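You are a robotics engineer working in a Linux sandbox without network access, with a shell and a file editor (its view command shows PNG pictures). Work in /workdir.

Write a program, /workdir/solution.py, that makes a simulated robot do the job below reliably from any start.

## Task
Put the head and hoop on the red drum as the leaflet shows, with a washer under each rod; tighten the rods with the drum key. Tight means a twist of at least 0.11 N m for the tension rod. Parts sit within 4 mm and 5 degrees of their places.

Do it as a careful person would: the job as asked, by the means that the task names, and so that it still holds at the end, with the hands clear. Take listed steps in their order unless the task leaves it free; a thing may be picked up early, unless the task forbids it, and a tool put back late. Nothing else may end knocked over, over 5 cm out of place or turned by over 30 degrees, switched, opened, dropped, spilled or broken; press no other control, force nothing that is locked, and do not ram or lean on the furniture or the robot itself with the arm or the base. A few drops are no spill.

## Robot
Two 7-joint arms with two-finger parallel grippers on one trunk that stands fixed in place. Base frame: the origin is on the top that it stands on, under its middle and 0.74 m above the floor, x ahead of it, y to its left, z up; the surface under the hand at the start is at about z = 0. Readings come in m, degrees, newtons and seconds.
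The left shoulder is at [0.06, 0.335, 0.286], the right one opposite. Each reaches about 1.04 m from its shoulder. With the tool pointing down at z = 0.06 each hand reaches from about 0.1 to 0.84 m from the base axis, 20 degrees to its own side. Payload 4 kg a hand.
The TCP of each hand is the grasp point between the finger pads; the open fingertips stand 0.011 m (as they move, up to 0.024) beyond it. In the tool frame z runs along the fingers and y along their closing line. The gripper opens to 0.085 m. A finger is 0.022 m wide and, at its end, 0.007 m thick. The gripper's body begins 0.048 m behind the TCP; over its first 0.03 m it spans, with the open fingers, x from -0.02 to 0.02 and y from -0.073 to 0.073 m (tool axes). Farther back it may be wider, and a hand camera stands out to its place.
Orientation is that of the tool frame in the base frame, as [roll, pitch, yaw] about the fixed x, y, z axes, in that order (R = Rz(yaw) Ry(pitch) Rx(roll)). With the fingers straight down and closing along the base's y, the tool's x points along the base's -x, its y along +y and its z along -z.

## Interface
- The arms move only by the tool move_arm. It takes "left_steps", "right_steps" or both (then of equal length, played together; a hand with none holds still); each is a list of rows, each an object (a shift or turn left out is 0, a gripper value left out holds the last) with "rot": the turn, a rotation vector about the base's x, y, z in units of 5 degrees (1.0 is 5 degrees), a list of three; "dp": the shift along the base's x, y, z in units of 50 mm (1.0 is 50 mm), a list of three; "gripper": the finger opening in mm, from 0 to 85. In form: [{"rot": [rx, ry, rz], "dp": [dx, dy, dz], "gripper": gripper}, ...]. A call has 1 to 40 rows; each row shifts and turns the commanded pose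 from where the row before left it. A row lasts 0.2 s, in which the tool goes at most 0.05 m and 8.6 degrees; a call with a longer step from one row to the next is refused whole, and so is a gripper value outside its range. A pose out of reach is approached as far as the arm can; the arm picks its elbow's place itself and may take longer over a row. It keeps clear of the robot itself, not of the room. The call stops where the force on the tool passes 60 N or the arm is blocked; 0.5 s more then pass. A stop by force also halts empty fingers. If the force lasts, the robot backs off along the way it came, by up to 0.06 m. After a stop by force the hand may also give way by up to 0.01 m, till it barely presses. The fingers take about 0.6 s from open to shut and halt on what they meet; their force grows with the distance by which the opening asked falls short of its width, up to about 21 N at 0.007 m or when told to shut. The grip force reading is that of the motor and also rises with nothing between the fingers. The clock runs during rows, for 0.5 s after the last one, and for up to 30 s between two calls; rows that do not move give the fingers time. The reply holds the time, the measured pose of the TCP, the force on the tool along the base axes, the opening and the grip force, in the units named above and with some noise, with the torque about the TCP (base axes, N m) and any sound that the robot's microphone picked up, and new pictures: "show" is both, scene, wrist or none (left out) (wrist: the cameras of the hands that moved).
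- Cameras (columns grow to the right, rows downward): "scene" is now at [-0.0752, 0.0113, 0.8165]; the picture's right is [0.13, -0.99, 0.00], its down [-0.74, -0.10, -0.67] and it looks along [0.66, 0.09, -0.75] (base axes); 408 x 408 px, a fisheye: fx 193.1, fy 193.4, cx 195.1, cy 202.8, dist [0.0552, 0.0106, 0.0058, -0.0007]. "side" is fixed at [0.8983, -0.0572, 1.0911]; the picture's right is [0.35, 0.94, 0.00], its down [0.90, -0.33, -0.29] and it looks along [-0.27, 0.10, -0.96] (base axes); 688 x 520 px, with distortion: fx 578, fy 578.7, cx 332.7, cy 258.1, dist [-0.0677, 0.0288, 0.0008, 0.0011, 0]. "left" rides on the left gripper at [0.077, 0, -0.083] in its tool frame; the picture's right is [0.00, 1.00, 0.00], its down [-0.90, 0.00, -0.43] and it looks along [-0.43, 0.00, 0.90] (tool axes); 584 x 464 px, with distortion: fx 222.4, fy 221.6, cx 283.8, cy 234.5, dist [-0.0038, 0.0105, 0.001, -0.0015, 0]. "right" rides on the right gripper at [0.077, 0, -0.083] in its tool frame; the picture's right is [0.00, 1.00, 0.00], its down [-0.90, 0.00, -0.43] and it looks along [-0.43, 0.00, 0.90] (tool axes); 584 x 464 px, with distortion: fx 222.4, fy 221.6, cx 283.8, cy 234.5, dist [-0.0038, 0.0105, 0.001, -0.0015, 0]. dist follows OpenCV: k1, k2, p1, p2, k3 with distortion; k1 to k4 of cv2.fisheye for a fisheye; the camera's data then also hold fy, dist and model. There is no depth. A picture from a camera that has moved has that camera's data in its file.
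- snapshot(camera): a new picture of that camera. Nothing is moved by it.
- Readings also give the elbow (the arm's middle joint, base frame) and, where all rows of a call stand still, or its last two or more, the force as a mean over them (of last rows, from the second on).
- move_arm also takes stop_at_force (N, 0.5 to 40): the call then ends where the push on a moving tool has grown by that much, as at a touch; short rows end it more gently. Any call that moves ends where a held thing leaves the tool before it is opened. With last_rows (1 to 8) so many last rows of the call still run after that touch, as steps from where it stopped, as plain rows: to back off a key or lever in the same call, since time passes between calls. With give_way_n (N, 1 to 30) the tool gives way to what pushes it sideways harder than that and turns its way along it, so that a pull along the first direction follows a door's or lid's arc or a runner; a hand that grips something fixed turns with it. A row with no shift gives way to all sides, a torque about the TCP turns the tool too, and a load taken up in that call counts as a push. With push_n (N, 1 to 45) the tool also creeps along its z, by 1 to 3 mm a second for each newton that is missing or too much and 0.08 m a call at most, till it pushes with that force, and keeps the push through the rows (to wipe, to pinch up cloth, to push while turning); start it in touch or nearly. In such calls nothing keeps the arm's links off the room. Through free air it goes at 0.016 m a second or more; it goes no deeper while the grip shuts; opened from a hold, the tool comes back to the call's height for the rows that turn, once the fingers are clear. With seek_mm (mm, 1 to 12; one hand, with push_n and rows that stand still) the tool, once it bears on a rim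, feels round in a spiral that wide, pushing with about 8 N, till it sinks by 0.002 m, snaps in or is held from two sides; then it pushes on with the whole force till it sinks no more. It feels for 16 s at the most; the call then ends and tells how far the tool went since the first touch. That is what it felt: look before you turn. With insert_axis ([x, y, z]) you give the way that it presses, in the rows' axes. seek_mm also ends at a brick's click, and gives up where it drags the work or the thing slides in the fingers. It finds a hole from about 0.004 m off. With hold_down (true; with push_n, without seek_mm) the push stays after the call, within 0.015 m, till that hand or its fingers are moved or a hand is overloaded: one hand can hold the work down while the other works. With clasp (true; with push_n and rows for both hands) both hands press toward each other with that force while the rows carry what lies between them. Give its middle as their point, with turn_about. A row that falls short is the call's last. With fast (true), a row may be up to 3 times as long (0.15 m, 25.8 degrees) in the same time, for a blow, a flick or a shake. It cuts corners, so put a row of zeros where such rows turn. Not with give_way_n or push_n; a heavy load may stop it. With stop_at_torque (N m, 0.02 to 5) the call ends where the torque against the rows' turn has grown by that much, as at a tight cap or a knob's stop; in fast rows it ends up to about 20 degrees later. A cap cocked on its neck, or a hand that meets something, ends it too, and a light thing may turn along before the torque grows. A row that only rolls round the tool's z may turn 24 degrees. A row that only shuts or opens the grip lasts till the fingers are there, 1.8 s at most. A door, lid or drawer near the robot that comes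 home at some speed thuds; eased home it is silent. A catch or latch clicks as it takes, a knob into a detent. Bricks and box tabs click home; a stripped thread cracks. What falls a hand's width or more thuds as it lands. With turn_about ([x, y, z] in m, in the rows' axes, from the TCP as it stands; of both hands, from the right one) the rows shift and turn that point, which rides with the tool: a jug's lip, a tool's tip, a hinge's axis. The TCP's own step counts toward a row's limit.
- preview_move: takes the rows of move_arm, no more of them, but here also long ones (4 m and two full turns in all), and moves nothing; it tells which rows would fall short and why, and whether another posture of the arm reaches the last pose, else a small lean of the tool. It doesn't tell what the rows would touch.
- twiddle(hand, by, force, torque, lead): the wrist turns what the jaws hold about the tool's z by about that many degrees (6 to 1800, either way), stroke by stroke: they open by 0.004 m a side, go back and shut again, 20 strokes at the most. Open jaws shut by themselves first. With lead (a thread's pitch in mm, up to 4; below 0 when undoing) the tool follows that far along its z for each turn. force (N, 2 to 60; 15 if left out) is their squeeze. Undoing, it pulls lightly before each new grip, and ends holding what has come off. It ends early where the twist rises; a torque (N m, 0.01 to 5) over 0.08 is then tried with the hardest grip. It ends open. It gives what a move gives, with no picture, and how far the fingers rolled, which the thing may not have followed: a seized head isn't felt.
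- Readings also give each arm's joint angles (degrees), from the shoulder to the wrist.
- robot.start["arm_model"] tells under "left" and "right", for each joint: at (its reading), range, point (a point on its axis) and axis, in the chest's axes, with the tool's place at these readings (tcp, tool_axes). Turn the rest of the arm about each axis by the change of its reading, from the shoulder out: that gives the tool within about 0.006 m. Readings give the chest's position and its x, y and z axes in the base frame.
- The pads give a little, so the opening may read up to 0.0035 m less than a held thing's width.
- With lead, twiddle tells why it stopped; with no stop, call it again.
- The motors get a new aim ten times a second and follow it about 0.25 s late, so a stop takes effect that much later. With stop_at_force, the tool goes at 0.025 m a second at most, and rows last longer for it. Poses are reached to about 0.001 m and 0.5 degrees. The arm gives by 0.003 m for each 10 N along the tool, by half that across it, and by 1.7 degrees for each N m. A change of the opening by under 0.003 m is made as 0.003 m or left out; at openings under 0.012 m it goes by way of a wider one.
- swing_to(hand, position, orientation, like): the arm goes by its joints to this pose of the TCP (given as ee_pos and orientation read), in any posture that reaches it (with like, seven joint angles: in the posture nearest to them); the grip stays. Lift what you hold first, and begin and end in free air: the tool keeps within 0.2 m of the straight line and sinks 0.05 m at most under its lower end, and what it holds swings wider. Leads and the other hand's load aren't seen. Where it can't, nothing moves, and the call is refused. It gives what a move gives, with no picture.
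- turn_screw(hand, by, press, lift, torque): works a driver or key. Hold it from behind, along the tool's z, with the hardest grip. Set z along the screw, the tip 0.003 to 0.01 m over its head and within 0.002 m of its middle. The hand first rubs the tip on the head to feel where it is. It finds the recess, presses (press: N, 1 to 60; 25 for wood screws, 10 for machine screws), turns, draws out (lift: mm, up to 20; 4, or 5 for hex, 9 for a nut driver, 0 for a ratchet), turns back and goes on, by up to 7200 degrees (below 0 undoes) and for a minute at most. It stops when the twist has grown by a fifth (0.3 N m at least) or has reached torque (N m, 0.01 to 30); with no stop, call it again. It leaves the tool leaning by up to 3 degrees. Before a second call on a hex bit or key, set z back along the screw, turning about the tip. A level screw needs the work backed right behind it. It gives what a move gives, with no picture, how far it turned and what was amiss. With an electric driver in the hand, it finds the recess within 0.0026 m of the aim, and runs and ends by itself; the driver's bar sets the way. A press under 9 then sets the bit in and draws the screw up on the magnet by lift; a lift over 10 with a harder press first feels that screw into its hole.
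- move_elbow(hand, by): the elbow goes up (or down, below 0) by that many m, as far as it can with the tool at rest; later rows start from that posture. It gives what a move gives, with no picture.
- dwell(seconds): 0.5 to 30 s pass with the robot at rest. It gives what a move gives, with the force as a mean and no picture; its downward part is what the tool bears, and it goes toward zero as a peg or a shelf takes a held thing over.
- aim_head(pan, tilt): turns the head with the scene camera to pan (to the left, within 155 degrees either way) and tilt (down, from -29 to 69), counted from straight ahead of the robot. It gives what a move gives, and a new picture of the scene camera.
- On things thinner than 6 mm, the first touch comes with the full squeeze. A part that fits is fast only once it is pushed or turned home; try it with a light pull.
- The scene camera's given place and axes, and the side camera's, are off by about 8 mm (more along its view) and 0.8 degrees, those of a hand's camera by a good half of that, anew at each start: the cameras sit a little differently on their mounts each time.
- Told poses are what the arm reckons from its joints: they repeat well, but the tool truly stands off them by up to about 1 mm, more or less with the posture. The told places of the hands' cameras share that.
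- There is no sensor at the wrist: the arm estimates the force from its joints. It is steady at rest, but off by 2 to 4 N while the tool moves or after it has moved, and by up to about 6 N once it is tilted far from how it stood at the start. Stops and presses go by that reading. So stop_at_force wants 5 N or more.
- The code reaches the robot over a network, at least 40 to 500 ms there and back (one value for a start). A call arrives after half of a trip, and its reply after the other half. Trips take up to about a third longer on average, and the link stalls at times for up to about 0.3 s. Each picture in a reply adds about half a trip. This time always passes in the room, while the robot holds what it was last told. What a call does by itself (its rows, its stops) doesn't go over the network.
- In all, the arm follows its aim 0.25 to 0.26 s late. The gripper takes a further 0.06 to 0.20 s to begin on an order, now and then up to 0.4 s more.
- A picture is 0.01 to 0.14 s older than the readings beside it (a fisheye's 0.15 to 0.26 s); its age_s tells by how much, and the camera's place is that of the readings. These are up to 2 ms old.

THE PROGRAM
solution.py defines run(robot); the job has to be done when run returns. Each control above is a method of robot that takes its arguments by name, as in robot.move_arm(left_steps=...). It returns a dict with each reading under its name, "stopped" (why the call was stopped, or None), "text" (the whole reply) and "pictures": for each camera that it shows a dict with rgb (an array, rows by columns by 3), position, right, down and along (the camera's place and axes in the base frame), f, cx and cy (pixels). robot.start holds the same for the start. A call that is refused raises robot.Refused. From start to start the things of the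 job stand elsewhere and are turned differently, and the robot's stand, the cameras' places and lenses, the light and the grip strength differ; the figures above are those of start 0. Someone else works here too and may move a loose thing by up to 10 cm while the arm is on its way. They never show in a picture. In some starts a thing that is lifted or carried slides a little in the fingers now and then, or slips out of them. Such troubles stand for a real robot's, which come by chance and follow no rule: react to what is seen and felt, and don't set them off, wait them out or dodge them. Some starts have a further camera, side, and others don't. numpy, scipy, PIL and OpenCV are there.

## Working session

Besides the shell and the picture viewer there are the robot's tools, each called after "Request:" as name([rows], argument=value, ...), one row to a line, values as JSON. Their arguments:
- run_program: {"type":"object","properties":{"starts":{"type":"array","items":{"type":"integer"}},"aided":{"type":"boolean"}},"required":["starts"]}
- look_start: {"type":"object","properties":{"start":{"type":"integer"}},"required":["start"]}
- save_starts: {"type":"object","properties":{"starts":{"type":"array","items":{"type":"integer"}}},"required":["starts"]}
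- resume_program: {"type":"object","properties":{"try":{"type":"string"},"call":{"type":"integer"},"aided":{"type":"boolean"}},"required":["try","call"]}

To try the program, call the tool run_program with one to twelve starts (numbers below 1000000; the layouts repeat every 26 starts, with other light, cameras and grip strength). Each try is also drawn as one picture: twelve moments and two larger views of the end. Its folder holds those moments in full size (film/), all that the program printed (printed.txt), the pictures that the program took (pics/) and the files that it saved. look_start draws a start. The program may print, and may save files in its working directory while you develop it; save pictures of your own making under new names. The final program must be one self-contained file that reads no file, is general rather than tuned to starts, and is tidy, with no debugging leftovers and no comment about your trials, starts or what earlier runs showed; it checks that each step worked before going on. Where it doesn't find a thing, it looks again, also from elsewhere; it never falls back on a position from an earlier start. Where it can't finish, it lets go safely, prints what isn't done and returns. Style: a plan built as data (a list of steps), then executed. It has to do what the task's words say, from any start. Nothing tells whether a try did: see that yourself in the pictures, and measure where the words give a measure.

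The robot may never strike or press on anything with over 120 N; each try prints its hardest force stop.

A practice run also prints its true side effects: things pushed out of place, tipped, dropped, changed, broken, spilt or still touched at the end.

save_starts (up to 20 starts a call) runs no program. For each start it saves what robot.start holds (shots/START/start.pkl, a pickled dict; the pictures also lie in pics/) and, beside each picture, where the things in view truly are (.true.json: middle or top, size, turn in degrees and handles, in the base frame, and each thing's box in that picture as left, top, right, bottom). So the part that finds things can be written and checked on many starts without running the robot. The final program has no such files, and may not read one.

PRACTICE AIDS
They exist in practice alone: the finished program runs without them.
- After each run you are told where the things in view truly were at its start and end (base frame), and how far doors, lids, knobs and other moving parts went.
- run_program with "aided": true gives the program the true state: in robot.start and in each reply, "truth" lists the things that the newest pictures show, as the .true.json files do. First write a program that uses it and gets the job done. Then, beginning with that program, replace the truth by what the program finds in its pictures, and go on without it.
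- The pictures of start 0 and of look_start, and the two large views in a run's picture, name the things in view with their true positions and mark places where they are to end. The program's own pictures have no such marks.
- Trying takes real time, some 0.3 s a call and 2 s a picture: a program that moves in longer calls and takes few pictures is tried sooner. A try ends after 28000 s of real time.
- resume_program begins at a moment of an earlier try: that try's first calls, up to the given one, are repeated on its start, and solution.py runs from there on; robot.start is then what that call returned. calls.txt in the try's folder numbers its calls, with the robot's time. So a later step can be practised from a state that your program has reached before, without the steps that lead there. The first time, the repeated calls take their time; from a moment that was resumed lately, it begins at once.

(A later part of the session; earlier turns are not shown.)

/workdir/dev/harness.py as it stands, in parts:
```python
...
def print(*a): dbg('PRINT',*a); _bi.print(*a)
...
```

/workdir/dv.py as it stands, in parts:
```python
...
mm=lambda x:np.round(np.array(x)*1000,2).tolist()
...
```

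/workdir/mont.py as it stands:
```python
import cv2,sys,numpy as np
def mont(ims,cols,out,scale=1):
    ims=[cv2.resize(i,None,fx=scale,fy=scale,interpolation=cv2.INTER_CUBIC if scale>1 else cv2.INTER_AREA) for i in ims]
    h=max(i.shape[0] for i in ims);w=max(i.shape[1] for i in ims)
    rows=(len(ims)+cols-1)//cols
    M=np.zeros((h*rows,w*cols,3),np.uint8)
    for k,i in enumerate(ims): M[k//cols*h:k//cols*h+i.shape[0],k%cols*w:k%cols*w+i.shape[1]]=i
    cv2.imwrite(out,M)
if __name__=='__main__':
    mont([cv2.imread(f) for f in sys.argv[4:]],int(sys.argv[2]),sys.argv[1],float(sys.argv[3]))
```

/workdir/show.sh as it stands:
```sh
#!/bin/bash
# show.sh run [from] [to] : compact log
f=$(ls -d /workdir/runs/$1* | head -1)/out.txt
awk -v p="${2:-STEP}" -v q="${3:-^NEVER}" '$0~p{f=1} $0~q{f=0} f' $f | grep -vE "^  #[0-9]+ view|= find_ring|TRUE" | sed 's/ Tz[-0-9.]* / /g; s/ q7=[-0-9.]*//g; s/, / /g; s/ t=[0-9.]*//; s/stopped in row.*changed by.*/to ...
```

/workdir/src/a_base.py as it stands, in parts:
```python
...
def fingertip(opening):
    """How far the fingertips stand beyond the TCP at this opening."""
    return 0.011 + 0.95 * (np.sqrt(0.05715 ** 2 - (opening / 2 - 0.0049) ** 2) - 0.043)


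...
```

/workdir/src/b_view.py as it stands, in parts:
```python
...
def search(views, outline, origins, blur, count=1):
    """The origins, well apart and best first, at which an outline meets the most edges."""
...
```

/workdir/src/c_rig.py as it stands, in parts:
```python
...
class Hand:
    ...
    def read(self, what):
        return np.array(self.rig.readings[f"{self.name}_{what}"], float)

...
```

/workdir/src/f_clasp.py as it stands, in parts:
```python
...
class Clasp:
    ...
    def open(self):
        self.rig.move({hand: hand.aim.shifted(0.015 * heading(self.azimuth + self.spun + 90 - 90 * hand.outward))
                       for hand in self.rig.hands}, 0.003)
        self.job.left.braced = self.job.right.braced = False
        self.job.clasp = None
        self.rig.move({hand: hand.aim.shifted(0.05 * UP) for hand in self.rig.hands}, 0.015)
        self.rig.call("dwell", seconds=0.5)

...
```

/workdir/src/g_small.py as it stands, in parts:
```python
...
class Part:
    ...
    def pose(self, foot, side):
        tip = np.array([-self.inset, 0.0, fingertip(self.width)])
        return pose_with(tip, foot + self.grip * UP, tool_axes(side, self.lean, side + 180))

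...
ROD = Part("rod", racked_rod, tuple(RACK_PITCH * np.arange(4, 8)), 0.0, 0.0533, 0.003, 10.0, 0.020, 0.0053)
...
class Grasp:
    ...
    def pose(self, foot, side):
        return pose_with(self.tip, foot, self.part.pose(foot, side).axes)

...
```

View /workdir/v/a.png

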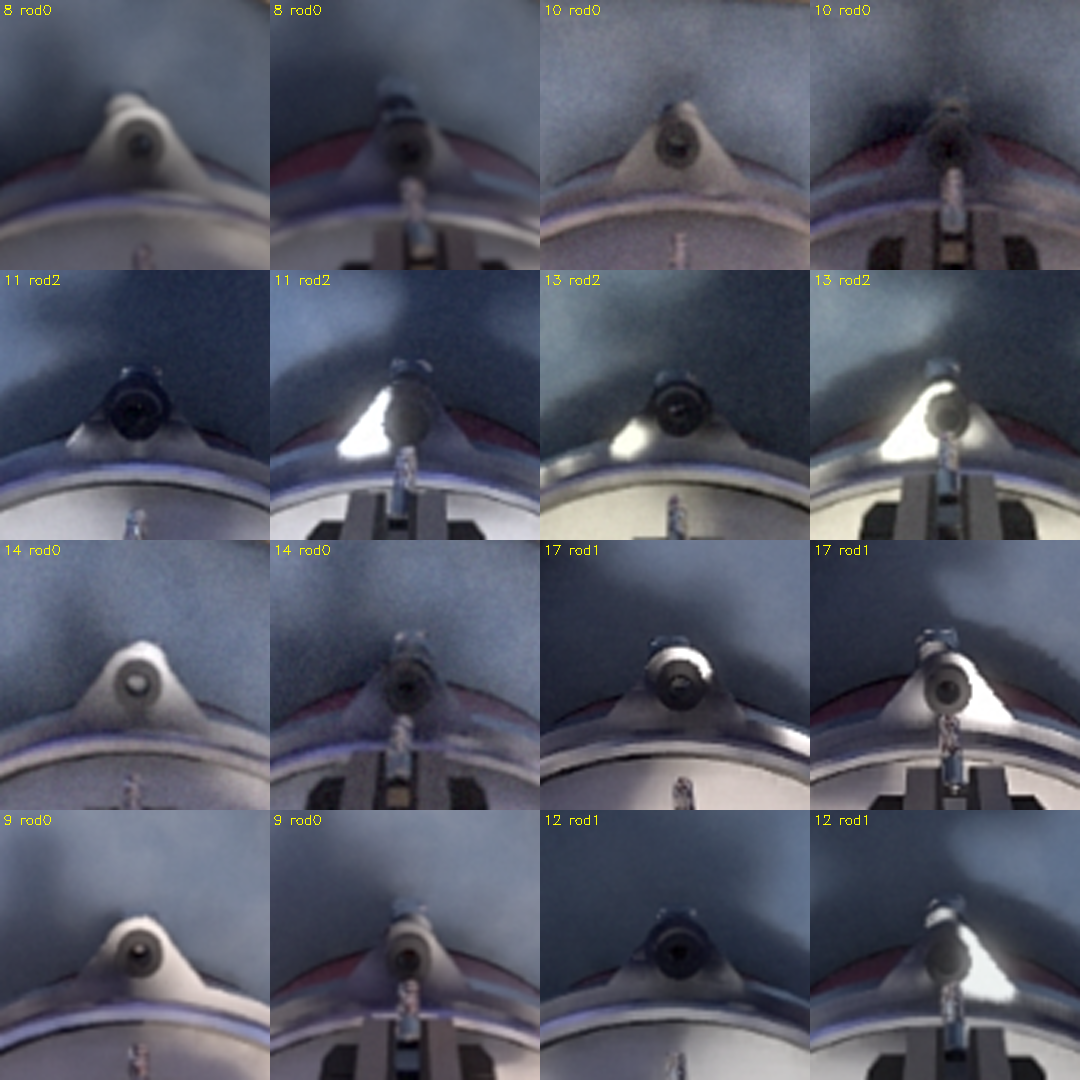

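```bash
cd /workdir && cat > t14.py <<'E'
import re,glob,numpy as np,sys
def heading(a): a=np.radians(a); return np.array([np.cos(a),np.sin(a)])
for d in sorted(glob.glob(f'runs/{sys.argv[1]}_start*'),key=lambda d:int(d.split('start')[1])):
    T=open(d+'/out.txt').read().split('\n')
    step=-1; shell=yaw=None; out=[]; hoop=None; ring=None
    for l in T:
        if l.startswith('STEP'):
            try: step=int(l.split()[1])
            except: step=99
        if step==4 and '= find_shell' in l and 'None' not in l: shell=np.array(eval(l.split('find_shell')[1]))[:2]
        if step==4 and '= find_turn' in l: yaw=float(l.split('(')[1].split(',')[0])
        if step==4 and '= find_ring' in l and 'None' not in l: ring=np.array(eval(l.split('find_ring')[1]))[:2]
        if step==6 and '= hoop_over_ring' in l: hoop=eval(l.split('Spot')[1])
        if 11<=step<=14 and ('= washer_on_ear' in l or '= washer_shape' in l):
            w=np.array(eval(l[l.index('['):l.index(']')+1]))[:2]; a=yaw+90*(step-11); e=w-shell-122*heading(a)
            out.append(f'k{step-11} r{e@heading(a):+.1f} t{e@heading(a+90):+.1f}')
        if l.startswith('PINCH 121') and out and not out[-1].endswith(')'):
            m=re.search(r"'tension', \[[^,]*,[^,]*, ([0-9.]*)\], [-0-9.]*, (\d+)",l); out[-1]+=f' ({m.group(1)[2:]},{m.group(2)})' if m else ' (?)'
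    tr=[l for l in T if 'TRUE shell' in l]
    print(d.split('start')[1],'ring-shell',np.round(ring-shell,1),'hoop-shell',np.round(np.array(hoop[0][:2])-shell,1),'dyaw',round(hoop[1]-yaw,2),'est',shell,round(yaw,1),tr[0][8:42] if tr else '')
    print('      ',' | '.join(out))
E
python3 t14.py 038; python3 t14.py 035
```

```text
8 ring-shell [0.  0.4] hoop-shell [-1.1 -0.8] dyaw -0.69 est [510.1  24. ] 31.3 shell [0.509, 0.024, 0.05] y-14.0 
       k0 r-2.5 t-3.0 (092,6)
9 ring-shell [-0.7  0.7] hoop-shell [-1.1  2.3] dyaw -0.3 est [504.8 -49.7] 52.3 shell [0.505, -0.049, 0.05] y-173.
       k0 r+0.5 t+0.9 (09,0) | k1 r+0.8 t-1.0 (09,0) | k2 r-1.8 t-1.8 (09,0) | k3 r-2.1 t+0.8 (09,0)
10 ring-shell [-0.5  0.9] hoop-shell [-1.9  1.3] dyaw -0.06 est [505.6  -9.9] 3.4 shell [0.506, -0.01, 0.05] y-132.0
       k0 r-1.6 t+0.8 (084,1)
11 ring-shell [0.4 1.2] hoop-shell [-0.2  0.5] dyaw -0.2 est [504.5 -27.3] 20.8 shell [0.506, -0.027, 0.05] y-25.0
       k0 r-0.7 t+0.2 (09,0) | k1 r-2.1 t-0.5 (09,0) | k2 r-0.6 t+1.3 (092,12)
12 ring-shell [0.3 0.8] hoop-shell [-0.2 -0.2] dyaw -0.12 est [516.2 -42.7] 63.5 shell [0.516, -0.043, 0.05] y109.0
       k0 r-1.3 t-0.8 (09,0) | k1 r-1.3 t-0.1 (09,0) | k2 r+0.4 t-0.5 (09,0) | k3 r+0.1 t-2.2 (09,0)
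13 ring-shell [-0.5  0.4] hoop-shell [-1.3 -0.3] dyaw -0.59 est [501.7 -18.4] 38.0 shell [0.502, -0.019, 0.05] y83.0 
       k0 r-1.5 t+0.0 (09,0) | k1 r+0.1 t-0.7 (09,0) | k2 r+1.0 t-1.6 (09,5)
14 ring-shell [-0.4  0.8] hoop-shell [-1.3  1.9] dyaw -0.09 est [501.7  27.1] 18.0 shell [0.502, 0.027, 0.05] y63.0 t
       k0 r-0.5 t+1.1 (086,18)
15 ring-shell [-0.1  0.5] hoop-shell [-1.   0.8] dyaw -0.34 est [519.4  46.3] 18.0 shell [0.518, 0.046, 0.05] y63.0 t
       k0 r-1.1 t+0.3 (09,0) | k1 r+0.6 t+0.9 (09,0) | k2 r+0.2 t-1.3 (09,0) | k3 r-2.3 t-2.0 (09,0)
16 ring-shell [0.  0.1] hoop-shell [-0.6 -1.3] dyaw 0.56 est [522.5  25.5] 59.2 shell [0.522, 0.025, 0.05] y104.0 
       k0 r-0.3 t-0.2 (09,0) | k1 r-0.6 t+1.6 (09,0) | k2 r-0.3 t+0.4 (09,0) | k3 r-1.0 t+0.7 (09,0)
17 ring-shell [-0.5  1. ] hoop-shell [-0.8  1.8] dyaw -0.49 est [488.4 -42.4] 39.2 shell [0.488, -0.042, 0.05] y174.0
       k0 r+0.9 t-0.5 (09,0) | k1 r+0.7 t-3.3 (084,2)
18 ring-shell [-0.3  1.3] hoop-shell [-1.7  0.8] dyaw -0.13 est [524.4 -65.6] 47.0 shell [0.524, -0.066, 0.05] y-178.
       k0 r-0.7 t+1.8 (09,0) | k1 r+1.2 t+0.4 (09,0) | k2 r-0.3 t-0.8 (09,0) | k3 r-2.1 t-0.3 (09,0)
19 ring-shell [-1.  -0.4] hoop-shell [-1.8 -1.7] dyaw 1.56 est [521.4   6.1] 59.6 shell [0.522, 0.005, 0.05] y-165.0
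       
8 ring-shell [-0.9  0. ] hoop-shell [-2.2 -0.2] dyaw -1.79 est [509.9  24.3] 31.4 shell [0.509, 0.024, 0.05] y-14.0 
       k0 r-1.2 t-4.2 | k1 r-1.2 t-3.3 | k2 r+0.7 t-2.8 | k3 r-0.6 t-5.2
9 ring-shell [-0.5  0.7] hoop-shell [-0.7  1.7] dyaw -0.11 est [504.6 -49.7] 52.3 shell [0.505, -0.049, 0.05] y-173.
       k0 r+1.4 t+0.7 | k1 r+1.1 t-0.9 | k2 r-0.5 t-2.7 | k2 r-1.5 t-3.0 | k3 r-2.9 t+0.1
10 ring-shell [-0.4  1.1] hoop-shell [-1.6  0.5] dyaw -0.14 est [505.7 -10. ] 3.3 shell [0.506, -0.01, 0.05] y-132.0
       k0 r-1.3 t+0.4 | k1 r+0.4 t+0.3 | k2 r+0.8 t-1.9 | k3 r-2.1 t-2.8
11 ring-shell [1.  1.2] hoop-shell [0.5 0.4] dyaw 0.54 est [504.2 -27.3] 20.6 shell [0.506, -0.027, 0.05] y-25.0
       k0 r+0.0 t-0.4 | k1 r-2.8 t-0.9 | k2 r-0.0 t+2.3 | k2 r-0.5 t+2.6 | k2 r-0.3 t+2.4 | k3 r+2.8 t-0.6
12 ring-shell [0.1 0.8] hoop-shell [-0.4  0.1] dyaw -0.34 est [516.4 -42.8] 63.6 shell [0.516, -0.043, 0.05] y109.0
       k0 r-0.9 t-0.4 | k1 r-0.3 t-1.1 | k2 r-0.7 t-0.1 | k3 r+0.4 t-0.5
13 ring-shell [-0.3  0.6] hoop-shell [-1.   0.2] dyaw 0.02 est [501.8 -18.4] 38.1 shell [0.502, -0.019, 0.05] y83.0 
       k0 r+0.3 t+0.8 | k1 r+0.2 t+0.8 | k2 r+1.2 t-0.7 | k3 r-0.8 t-0.6
14 ring-shell [-0.4 -0.2] hoop-shell [-1.1 -0.1] dyaw 0.12 est [501.6  27.1] 17.7 shell [0.502, 0.027, 0.05] y63.0 t
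       k0 r-1.1 t+1.0 | k2 r+0.8 t-1.9 | k2 r+1.0 t-1.9 | k3 r-2.1 t-1.4Traceback (most recent call last):
  File "/workdir/t14.py", line 20, in <module>
    print(d.split('start')[1],'ring-shell',np.round(ring-shell,1),'hoop-shell',np.round(np.array(hoop[0][:2])-shell,1),'dyaw',round(hoop[1]-yaw,2),'est',shell,round(yaw,1),tr[0][8:42] if tr else '')
                                                                                                 ~~~~^^^
TypeError: 'NoneType' object is not subscriptable
```

```bash
cd /workdir && ls runs/035_start9 | head -20; grep -n "def put_rod" -A32 runs/035_start9/solution.py 2>/dev/null; for s in 8 9 10 11 12 13 14 15 16 17; do echo "== $s"; grep "TRUE shell" runs/035_start$s/out.txt | sed -n 2p | tr ';' '\n' | grep -E "rod|washer" | tr '\n' ';' | sed 's/washer/w/g; s/0\././g'; echo; done
```

```text
calls.txt
film
film.png
log.pkl
out.txt
pics
printed.txt
solution.py
state_00_0.pkl
state_01_3.pkl
state_02_21.pkl
state_03_25.pkl
state_04_51.pkl
state_05_70.pkl
state_06_103.pkl
state_07_118.pkl
state_08_134.pkl
state_09_149.pkl
state_10_164.pkl
state_11_180.pkl
1299:def put_rod(job, index):
1300-    side, washer = job.station(index), job.washers[index]
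1301-    if (ROD.name, index) not in job.taken:
1302-        fetch(job, ROD, index)
1303-    if job.held is None:
1304-        hand = job.alone(job.nearest(ROD.pose(washer.at, side)))
1305-    else:
1306-        grasp = job.held
1307-        view = grasp.hand.look_from(grasp.pose(washer.at + (WASHER_TALL + 0.025) * UP, side))
1308-        grasp.check()
1309-        washer = locate(view, washer_shape, washer, 0.005)
1310-        if washer is None:
1311-            raise Trouble("a washer was not found on its ear")
1312-        grasp.aim_at(washer.at + (WASHER_TALL + 0.005) * UP, side)
1313-        if grasp.lower(ROD_SEAT - 0.001) > ROD_SEAT + 0.003:
1314-            raise Trouble("a rod did not go into its lug")
1315-        hand = let_go(job)
1316-    rod = Rod(level(washer.at, ROD_SEAT), side)
1317-    found = survey(job, hand, index, standing_rod(rod, side), rod.at)
1318-    if found is None:
1319-        raise Trouble("a rod does not stand in its lug")
1320-    job.rods[index] = Rod(found.at, side)
1321-
1322-
1323-# ---------------------------------------------------------------- the key
1324-
1325-KEY_CLEAR, KEY_SLACK = 0.056, 4.0
1326-SNUG, NEARLY_TIGHT, TIGHT_STEP = 1800.0, 2100.0, 7.0
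1327-TWIST = 0.25  # N m: well over the 0.11 asked for, since one reading strays by about 0.08
1328-
1329-
1330-@dataclass
1331-class Rod:
== 8
 w [.614, .082, .098] y143.0 t13; w [.448, .126, .097] y-15.0 t0; w [.403, -.04, .097] y-15.0 t0; w [.57, -.085, .097] y-161.0 t0; rod [.616, .079, .086] y68.0 t15; rod [.448, .126, .09] y-14.0 t0; rod [.403, -.041, .09] y-59.0 t0; rod [.57, -.085, .09] y-26.0 t0;
== 9
 w [.578, .048, .097] y144.0 t0; w [.407, .026, .097] y-13.0 t1; w [.428, -.144, .097] y-42.0 t0; w [.599, -.123, .097] y-37.0 t0; rod [.578, .048, .09] y142.0 t0; rod [.407, .027, .092] y-128.0 t5; rod [.43, -.144, .158] y-38.0 t0;
== 10
 w [.627, -.003, .097] y59.0 t0; w [.499, .112, .097] y-173.0 t0; w [.383, -.015, .097] y-178.0 t0; w [.51, -.131, .097] y-88.0 t0; rod [.627, -.004, .09] y92.0 t0; rod [.499, .113, .09] y-178.0 t0; rod [.383, -.015, .09] y-87.0 t0; rod [.51, -.131, .09] y3.0 t0;
== 11
 w [.62, .015, .097] y11.0 t0; w [.463, .086, .097] y-16.0 t0; w [.392, -.068, .132] y-159.0 t0;
== 12

== 13

== 14

== 15

== 16

== 17
 w [.583, .035, .097] y129.0 t0; w [.41, .054, .097] y-142.0 t0; w [.393, -.119, .131] y-141.0 t0;
```

```bash
cd /workdir && cat > t15.py <<'E'
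import re,glob,numpy as np
for d in sorted(glob.glob('runs/038_start*'),key=lambda d:int(d.split('start')[1])):
    T=open(d+'/out.txt').read().split('\n'); out=[]
    for i,l in enumerate(T):
        if l.startswith('STAIR'):
            g=lambda l:(float(re.search(r', ([0-9.]+)\]',l).group(1)),float(re.search(r' w([-0-9.]+)',l).group(1)))
            a=g(T[i-2]); j=next(k for k in range(i,len(T)) if T[k].startswith('PINCH')); b=g(T[j-2])
            out.append(f'{l.split()[1][0]} {a[0]}:{a[1]} -> {b[0]}:{b[1]}')
    print(d.split('start')[1],' | '.join(out[:4]))
print('rod touches 035')
for d in sorted(glob.glob('runs/035_start*'),key=lambda d:int(d.split('start')[1])):
    T=open(d+'/out.txt').read().split('\n'); out=[]; step=0
    for i,l in enumerate(T):
        if l.startswith('STEP'): step=int(l.split()[1])
        m=re.search(r' ([lr]) \[[^\]]*, ([0-9.]+)\].*F\[([^\]]*)\].* w([-0-9.]+)',l)
        if 11<=step<=14 and m and 14<float(m.group(4))<18 and ' w5.' in T[i-1]:
            m=re.search(r' ([lr]) \[[^\]]*, ([0-9.]+)\].*F\[([^\]]*)\].* w([-0-9.]+)',T[i-1]); out.append(f"k{step-11} {m.group(1)} {m.group(2)} F{m.group(3).split(', ')[2]}{' stop' if 'stopped' in T[i-1] else ''}")
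    print(d.split('start')[1],' | '.join(out))
E
python3 t15.py; python3 -c "
from dv import *
for z in (0.060,): print(mm(ROD.pose(np.array([0,0,z]),0).at))
print(fingertip(0),fingertip(.0053),fingertip(.02))"
```

```text
8 r 143.3:0.0 -> 138.7:0.0 | l 142.6:0.0 -> 139.4:0.0 | l 143.5:0.0 -> 139.6:0.0 | l 143.3:0.0 -> 139.6:0.0
9 r 143.7:0.0 -> 139.0:5.2 | l 143.6:0.0 -> 139.9:5.2 | l 143.6:0.0 -> 138.5:5.2 | l 143.6:0.0 -> 139.3:5.6
10 r 142.7:0.0 -> 138.6:0.0 | r 143.5:0.0 -> 138.9:0.0 | r 142.9:0.0 -> 138.8:0.0 | r 142.4:0.0 -> 138.7:0.0
11 r 143.0:0.0 -> 138.5:7.2 | l 144.3:0.0 -> 138.5:5.7 | l 142.5:0.0 -> 139.6:0.0 | r 143.4:0.0 -> 138.8:0.0
12 r 143.5:0.0 -> 138.4:5.3 | l 144.2:0.0 -> 138.5:5.6 | l 142.4:4.8 -> 139.1:5.6 | l 144.7:0.0 -> 138.7:5.6
13 r 144.6:0.0 -> 139.1:5.5 | l 143.6:0.0 -> 139.1:5.5 | l 143.6:0.0 -> 138.7:0.0 | r 143.6:0.0 -> 138.6:0.0
14 r 143.1:0.0 -> 139.5:0.0 | l 143.5:0.0 -> 139.3:0.0 | l 143.2:0.0 -> 138.7:0.0 | l 142.3:0.0 -> 138.8:0.0
15 r 143.0:4.8 -> 138.4:5.6 | l 142.1:4.8 -> 138.0:5.2 | l 143.8:0.0 -> 138.7:5.6 | l 143.7:0.0 -> 138.1:5.6
16 r 143.7:0.0 -> 139.3:5.1 | l 143.7:0.0 -> 138.4:5.8 | l 143.5:0.0 -> 139.4:5.8 | l 143.3:0.0 -> 139.1:5.8
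17 r 143.9:0.0 -> 139.0:5.6 | l 142.5:0.0 -> 138.8:0.0 | l 143.0:0.0 -> 139.3:0.0 | l 142.2:0.0 -> 138.5:0.0
18 r 143.7:0.0 -> 138.8:5.7 | l 143.5:0.0 -> 139.7:5.7 | l 143.4:0.0 -> 139.1:5.7 | l 143.1:0.0 -> 139.1:5.7
19 
rod touches 035
8 k0 r 140.0 F2.1 stop | k1 l 141.0 F2.8 stop | k2 l 138.4 F0.3 stop | k3 l 138.9 F-2.8 stop
9 k0 r 137.1 F2.7 | k1 l 139.0 F2.5 stop | k2 l 137.1 F2.0 | k3 l 137.4 F-0.9
10 k0 r 137.9 F-1.7 | k1 l 137.7 F-0.7 | k2 l 138.5 F0.6 | k3 l 136.9 F1.9
11 k0 r 137.0 F0.4 stop | k1 l 136.7 F1.7 | k2 l 137.4 F1.1 | k3 l 137.5 F3.5
12 k0 r 137.3 F0.1 stop | k1 l 136.6 F1.9 | k2 l 138.1 F0.4 | k3 l 138.3 F3.3
13 k0 r 137.8 F2.4 | k1 l 137.1 F1.0 | k2 l 136.9 F2.1 | k3 l 138.0 F0.5
14 k0 r 139.3 F5.9 | k2 l 136.3 F1.2 | k3 l 137.4 F1.6
15 
16 k0 r 137.3 F0.6 | k1 l 138.2 F0.7 stop | k2 l 138.6 F-3.1 stop | k3 l 137.5 F0.2
17 k0 r 137.2 F-0.2 | k1 l 139.5 F3.2 | k2 l 138.7 F3.2 | k3 l 140.2 F-0.3 stop
[-1.28, 0.0, 137.85]
0.02424257371626904 0.02440040691091635 0.024225886781910476
```

```bash
cd /workdir && cat > t16.py <<'E'
import re,glob,numpy as np
def P(l):
    m=re.search(r' ([lr]) (\[[^\]]*\]) (\[[^\]]*\]) F(\[[^\]]*\]).* w([-0-9.]+)',l); return m.group(1),np.array(eval(m.group(2))),eval(m.group(3)),np.array(eval(m.group(4))),float(m.group(5))
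for d in sorted(glob.glob('runs/038_start*'),key=lambda d:int(d.split('start')[1])):
    T=open(d+'/out.txt').read().split('\n'); out=[]
    for i,l in enumerate(T):
        if l.startswith('PINCH 114.3 True'):
            a,b,c=P(T[i-3]),P(T[i-2]),P(T[i-1]); y=np.radians(a[2][2]); t=np.array([-np.sin(y),np.cos(y),0])
            out.append(f"{a[0]} s{(b[1]-a[1])@t:+.1f} F{(b[3]-a[3])@t:+.1f} back{(c[1]-b[1])@t:+.1f} F{(c[3]-b[3])@t:+.1f} w{b[4]}")
    print(d.split('start')[1],' | '.join(out[:4]))
E
python3 t16.py
```

```text
8 
9 r s-0.1 F-0.3 back+0.1 F+0.4 w5.2 | l s+0.2 F+0.9 back+0.0 F-0.8 w5.2 | l s-0.1 F-0.2 back+0.1 F+0.3 w5.2 | l s+0.2 F+0.4 back+0.0 F-0.4 w5.6
10 
11 r s+0.2 F+0.7 back+0.0 F-0.6 w7.2 | l s+0.0 F-0.2 back+0.2 F-0.6 w5.7
12 r s+0.5 F+1.9 back-1.1 F-2.0 w5.3 | l s+0.0 F+0.0 back+0.0 F-0.3 w5.6 | l s-0.1 F-0.5 back+0.0 F+0.4 w5.6 | l s+0.1 F+0.3 back+0.0 F-0.4 w5.6
13 r s-0.6 F+1.3 back+0.0 F-0.5 w5.5 | l s-0.0 F-0.1 back+0.0 F-0.2 w5.5
14 
15 r s-0.0 F-0.0 back+0.0 F+0.1 w5.6 | l s-0.0 F+0.0 back+0.0 F+0.1 w5.2 | l s+0.5 F+2.7 back-0.1 F-1.7 w5.6 | l s-0.1 F-1.1 back+0.1 F+1.4 w5.6
16 r s-0.1 F-0.2 back+0.0 F+0.4 w5.1 | l s-0.2 F-0.2 back+0.1 F+0.5 w5.8 | l s-0.5 F-2.2 back+0.5 F+1.9 w5.8 | l s-0.2 F-0.6 back+0.1 F+0.4 w5.8
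17 r s+0.1 F+0.0 back+0.0 F-0.3 w5.6
18 r s-0.3 F-0.6 back+0.8 F-0.3 w5.7 | l s+0.1 F+0.4 back-0.1 F-0.3 w5.7 | l s+0.4 F+1.4 back+0.0 F-0.3 w5.7 | l s+0.1 F+1.1 back+0.0 F-1.3 w5.7
19 
```

```bash
cd /workdir && for s in 8 9 10 11 12 13 14 15 16 17 18 19; do echo "== $s $(awk '/STEP 4 /{f=1} /STEP 5 /{f=0} f' runs/038_start$s/out.txt | grep -E 'find_turn' | cut -c15-) $(awk '/STEP 4 /{f=1} /STEP 5 /{f=0} f' runs/038_start$s/out.txt | grep -E 'find_ring' | tail -1| cut -c15-)"; awk '/STEP 6 /{f=1} /STEP 7 |PRINT/{f=0} f' runs/038_start$s/out.txt | grep -E "hoop_over_ring" | tail -2 | cut -c21-; done; W=230 ./show.sh 038_start19 "STEP 6 " "PRINT" | tail -16
```

```text
== 8  (31.28, 0.6587)  [510.1, 24.4, 101.5]
Spot([509.5, 23.8, 108.1],31.39,[0.59, 0.25])
Spot([509.0, 23.2, 84.8],30.59,[-1.41, -0.77])
== 9  (52.26, 0.6762)  [504.1, -49.0, 101.3]
Spot([504.0, -49.2, 108.9],52.72,[-0.11, 0.33])
Spot([503.7, -47.4, 84.7],51.96,[-0.83, 0.37])
== 10  (3.397, 0.5044)  [505.1, -9.0, 101.4]
Spot([504.9, -8.4, 108.6],3.38,[-0.48, 0.79])
Spot([503.7, -8.6, 84.9],3.34,[0.87, -0.19])
== 11  (20.75, 0.6667)  [504.9, -26.1, 101.4]
Spot([504.1, -26.2, 108.8],20.55,[0.01, 0.28])
Spot([504.3, -26.8, 84.9],20.55,[-1.17, 0.49])
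== 12  (63.48, 0.5042)  [516.5, -41.9, 101.4]
Spot([515.7, -42.3, 108.1],63.87,[0.72, -0.29])
Spot([516.0, -42.9, 84.6],63.36,[-0.55, 0.22])
== 13  (38, 0.6771)  [501.2, -18.0, 101.3]
Spot([501.3, -18.1, 108.0],37.91,[0.26, 0.2])
Spot([500.4, -18.7, 84.5],37.41,[-1.11, 0.0])
== 14  (17.96, 0.6125)  [501.3, 27.9, 101.4]
Spot([500.9, 28.3, 108.4],18.17,[-0.67, -0.39])
Spot([500.4, 29.0, 84.7],17.87,[0.32, 0.22])
== 15  (18, 0.5418)  [519.3, 46.8, 101.7]
Spot([518.9, 47.5, 108.7],18.46,[-0.3, -0.24])
Spot([518.4, 47.1, 84.6],17.66,[-0.63, 0.09])
== 16  (59.18, 0.5232)  [522.5, 25.6, 101.4]
Spot([522.3, 25.2, 108.5],59.17,[-0.13, -0.94])
Spot([521.9, 24.2, 84.6],59.74,[-0.35, -0.31])
== 17  (39.16, 0.7061)  [487.9, -41.4, 101.5]
Spot([487.8, -41.3, 108.5],39.09,[0.16, -0.17])
Spot([487.6, -40.6, 84.7],38.67,[0.65, 0.41])
== 18  (47.02, 0.7149)  [524.1, -64.3, 101.3]
Spot([524.0, -64.4, 108.6],46.94,[-0.11, 0.15])
Spot([522.7, -64.8, 84.8],46.89,[0.02, -0.11])
== 19  (59.62, 0.5545)  [520.4, 5.7, 102.1]
Spot([520.1, 5.2, 108.0],59.85,[-0.03, -0.53])
Spot([519.6, 4.4, 84.8],61.18,[-0.16, -0.04])
   = hoop_over_ring Spot([520.8 4.2 119.4],59.51,[-0.04 0.24])
  #94 6 l [485.5 122.1 144.6] [-179.9 -14.2 -72.6] F[-1.5 11.1 -0.8] w40.3 r [554.7 -110.2 143.9] [-179.6 -14.3 106.7] F[0.0 -10.5 -0.2] w41.2 
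   = refit_hoop Spot([520.2 6.6 108.4],0.00,[-1.46 -0.09])
   = find_turn (58.72 0.2171)
   = hoop_over_ring Spot([520.2 6.6 108.4],58.72,[-1.46 -0.09])
  #97 5 l [484.2 120.2 145.9] [-179.6 -13.4 -72.0] F[-1.8 10.9 0.1] w40.0 r [556.2 -111.2 141.9] [179.7 -15.0 107.6] F[1.9 -9.8 -0.1] w41.2 
   = refit_hoop Spot([520.1 5.2 108.0],0.00,[-0.03 -0.53])
   = find_turn (59.85 0.3151)
   = hoop_over_ring Spot([520.1 5.2 108.0],59.85,[-0.03 -0.53])
  #100 11 l [484.3 120.2 122.3] [-179.6 -13.5 -71.9] F[-1.8 11.3 0.4] w40.3 r [556.6 -111.1 119.2] [179.8 -15.0 107.7] F[0.6 -10.3 0.4] w41.2 
  #101 6 l [480.1 128.1 124.5] [-179.5 -14.0 -72.5] F[0.1 -0.7 -0.3] w39.6 r [559.1 -118.4 120.8] [179.6 -15.8 107.6] F[-0.5 0.8 1.5] w40.3 
  #102 4 l [480.3 127.7 175.2] [-179.4 -14.0 -72.5] F[0.2 0.5 0.4] w39.6 r [558.8 -118.6 171.1] [179.5 -15.7 107.7] F[-1.3 0.0 -1.7] w40.3 
  #103 dwell l [479.9 127.5 174.7] [-179.5 -14.0 -72.5] F[-0.3 0.5 0.1] w39.6 r [558.6 -118.3 170.6] [179.6 -15.7 107.7] F[-1.3 0.1 -1.9] w40.3 
   = refit_hoop Spot([519.6 4.4 84.8],0.00,[-0.16 -0.04])
   = find_turn (61.18 0.5271)
   = hoop_over_ring Spot([519.6 4.4 84.8],61.18,[-0.16 -0.04])
```

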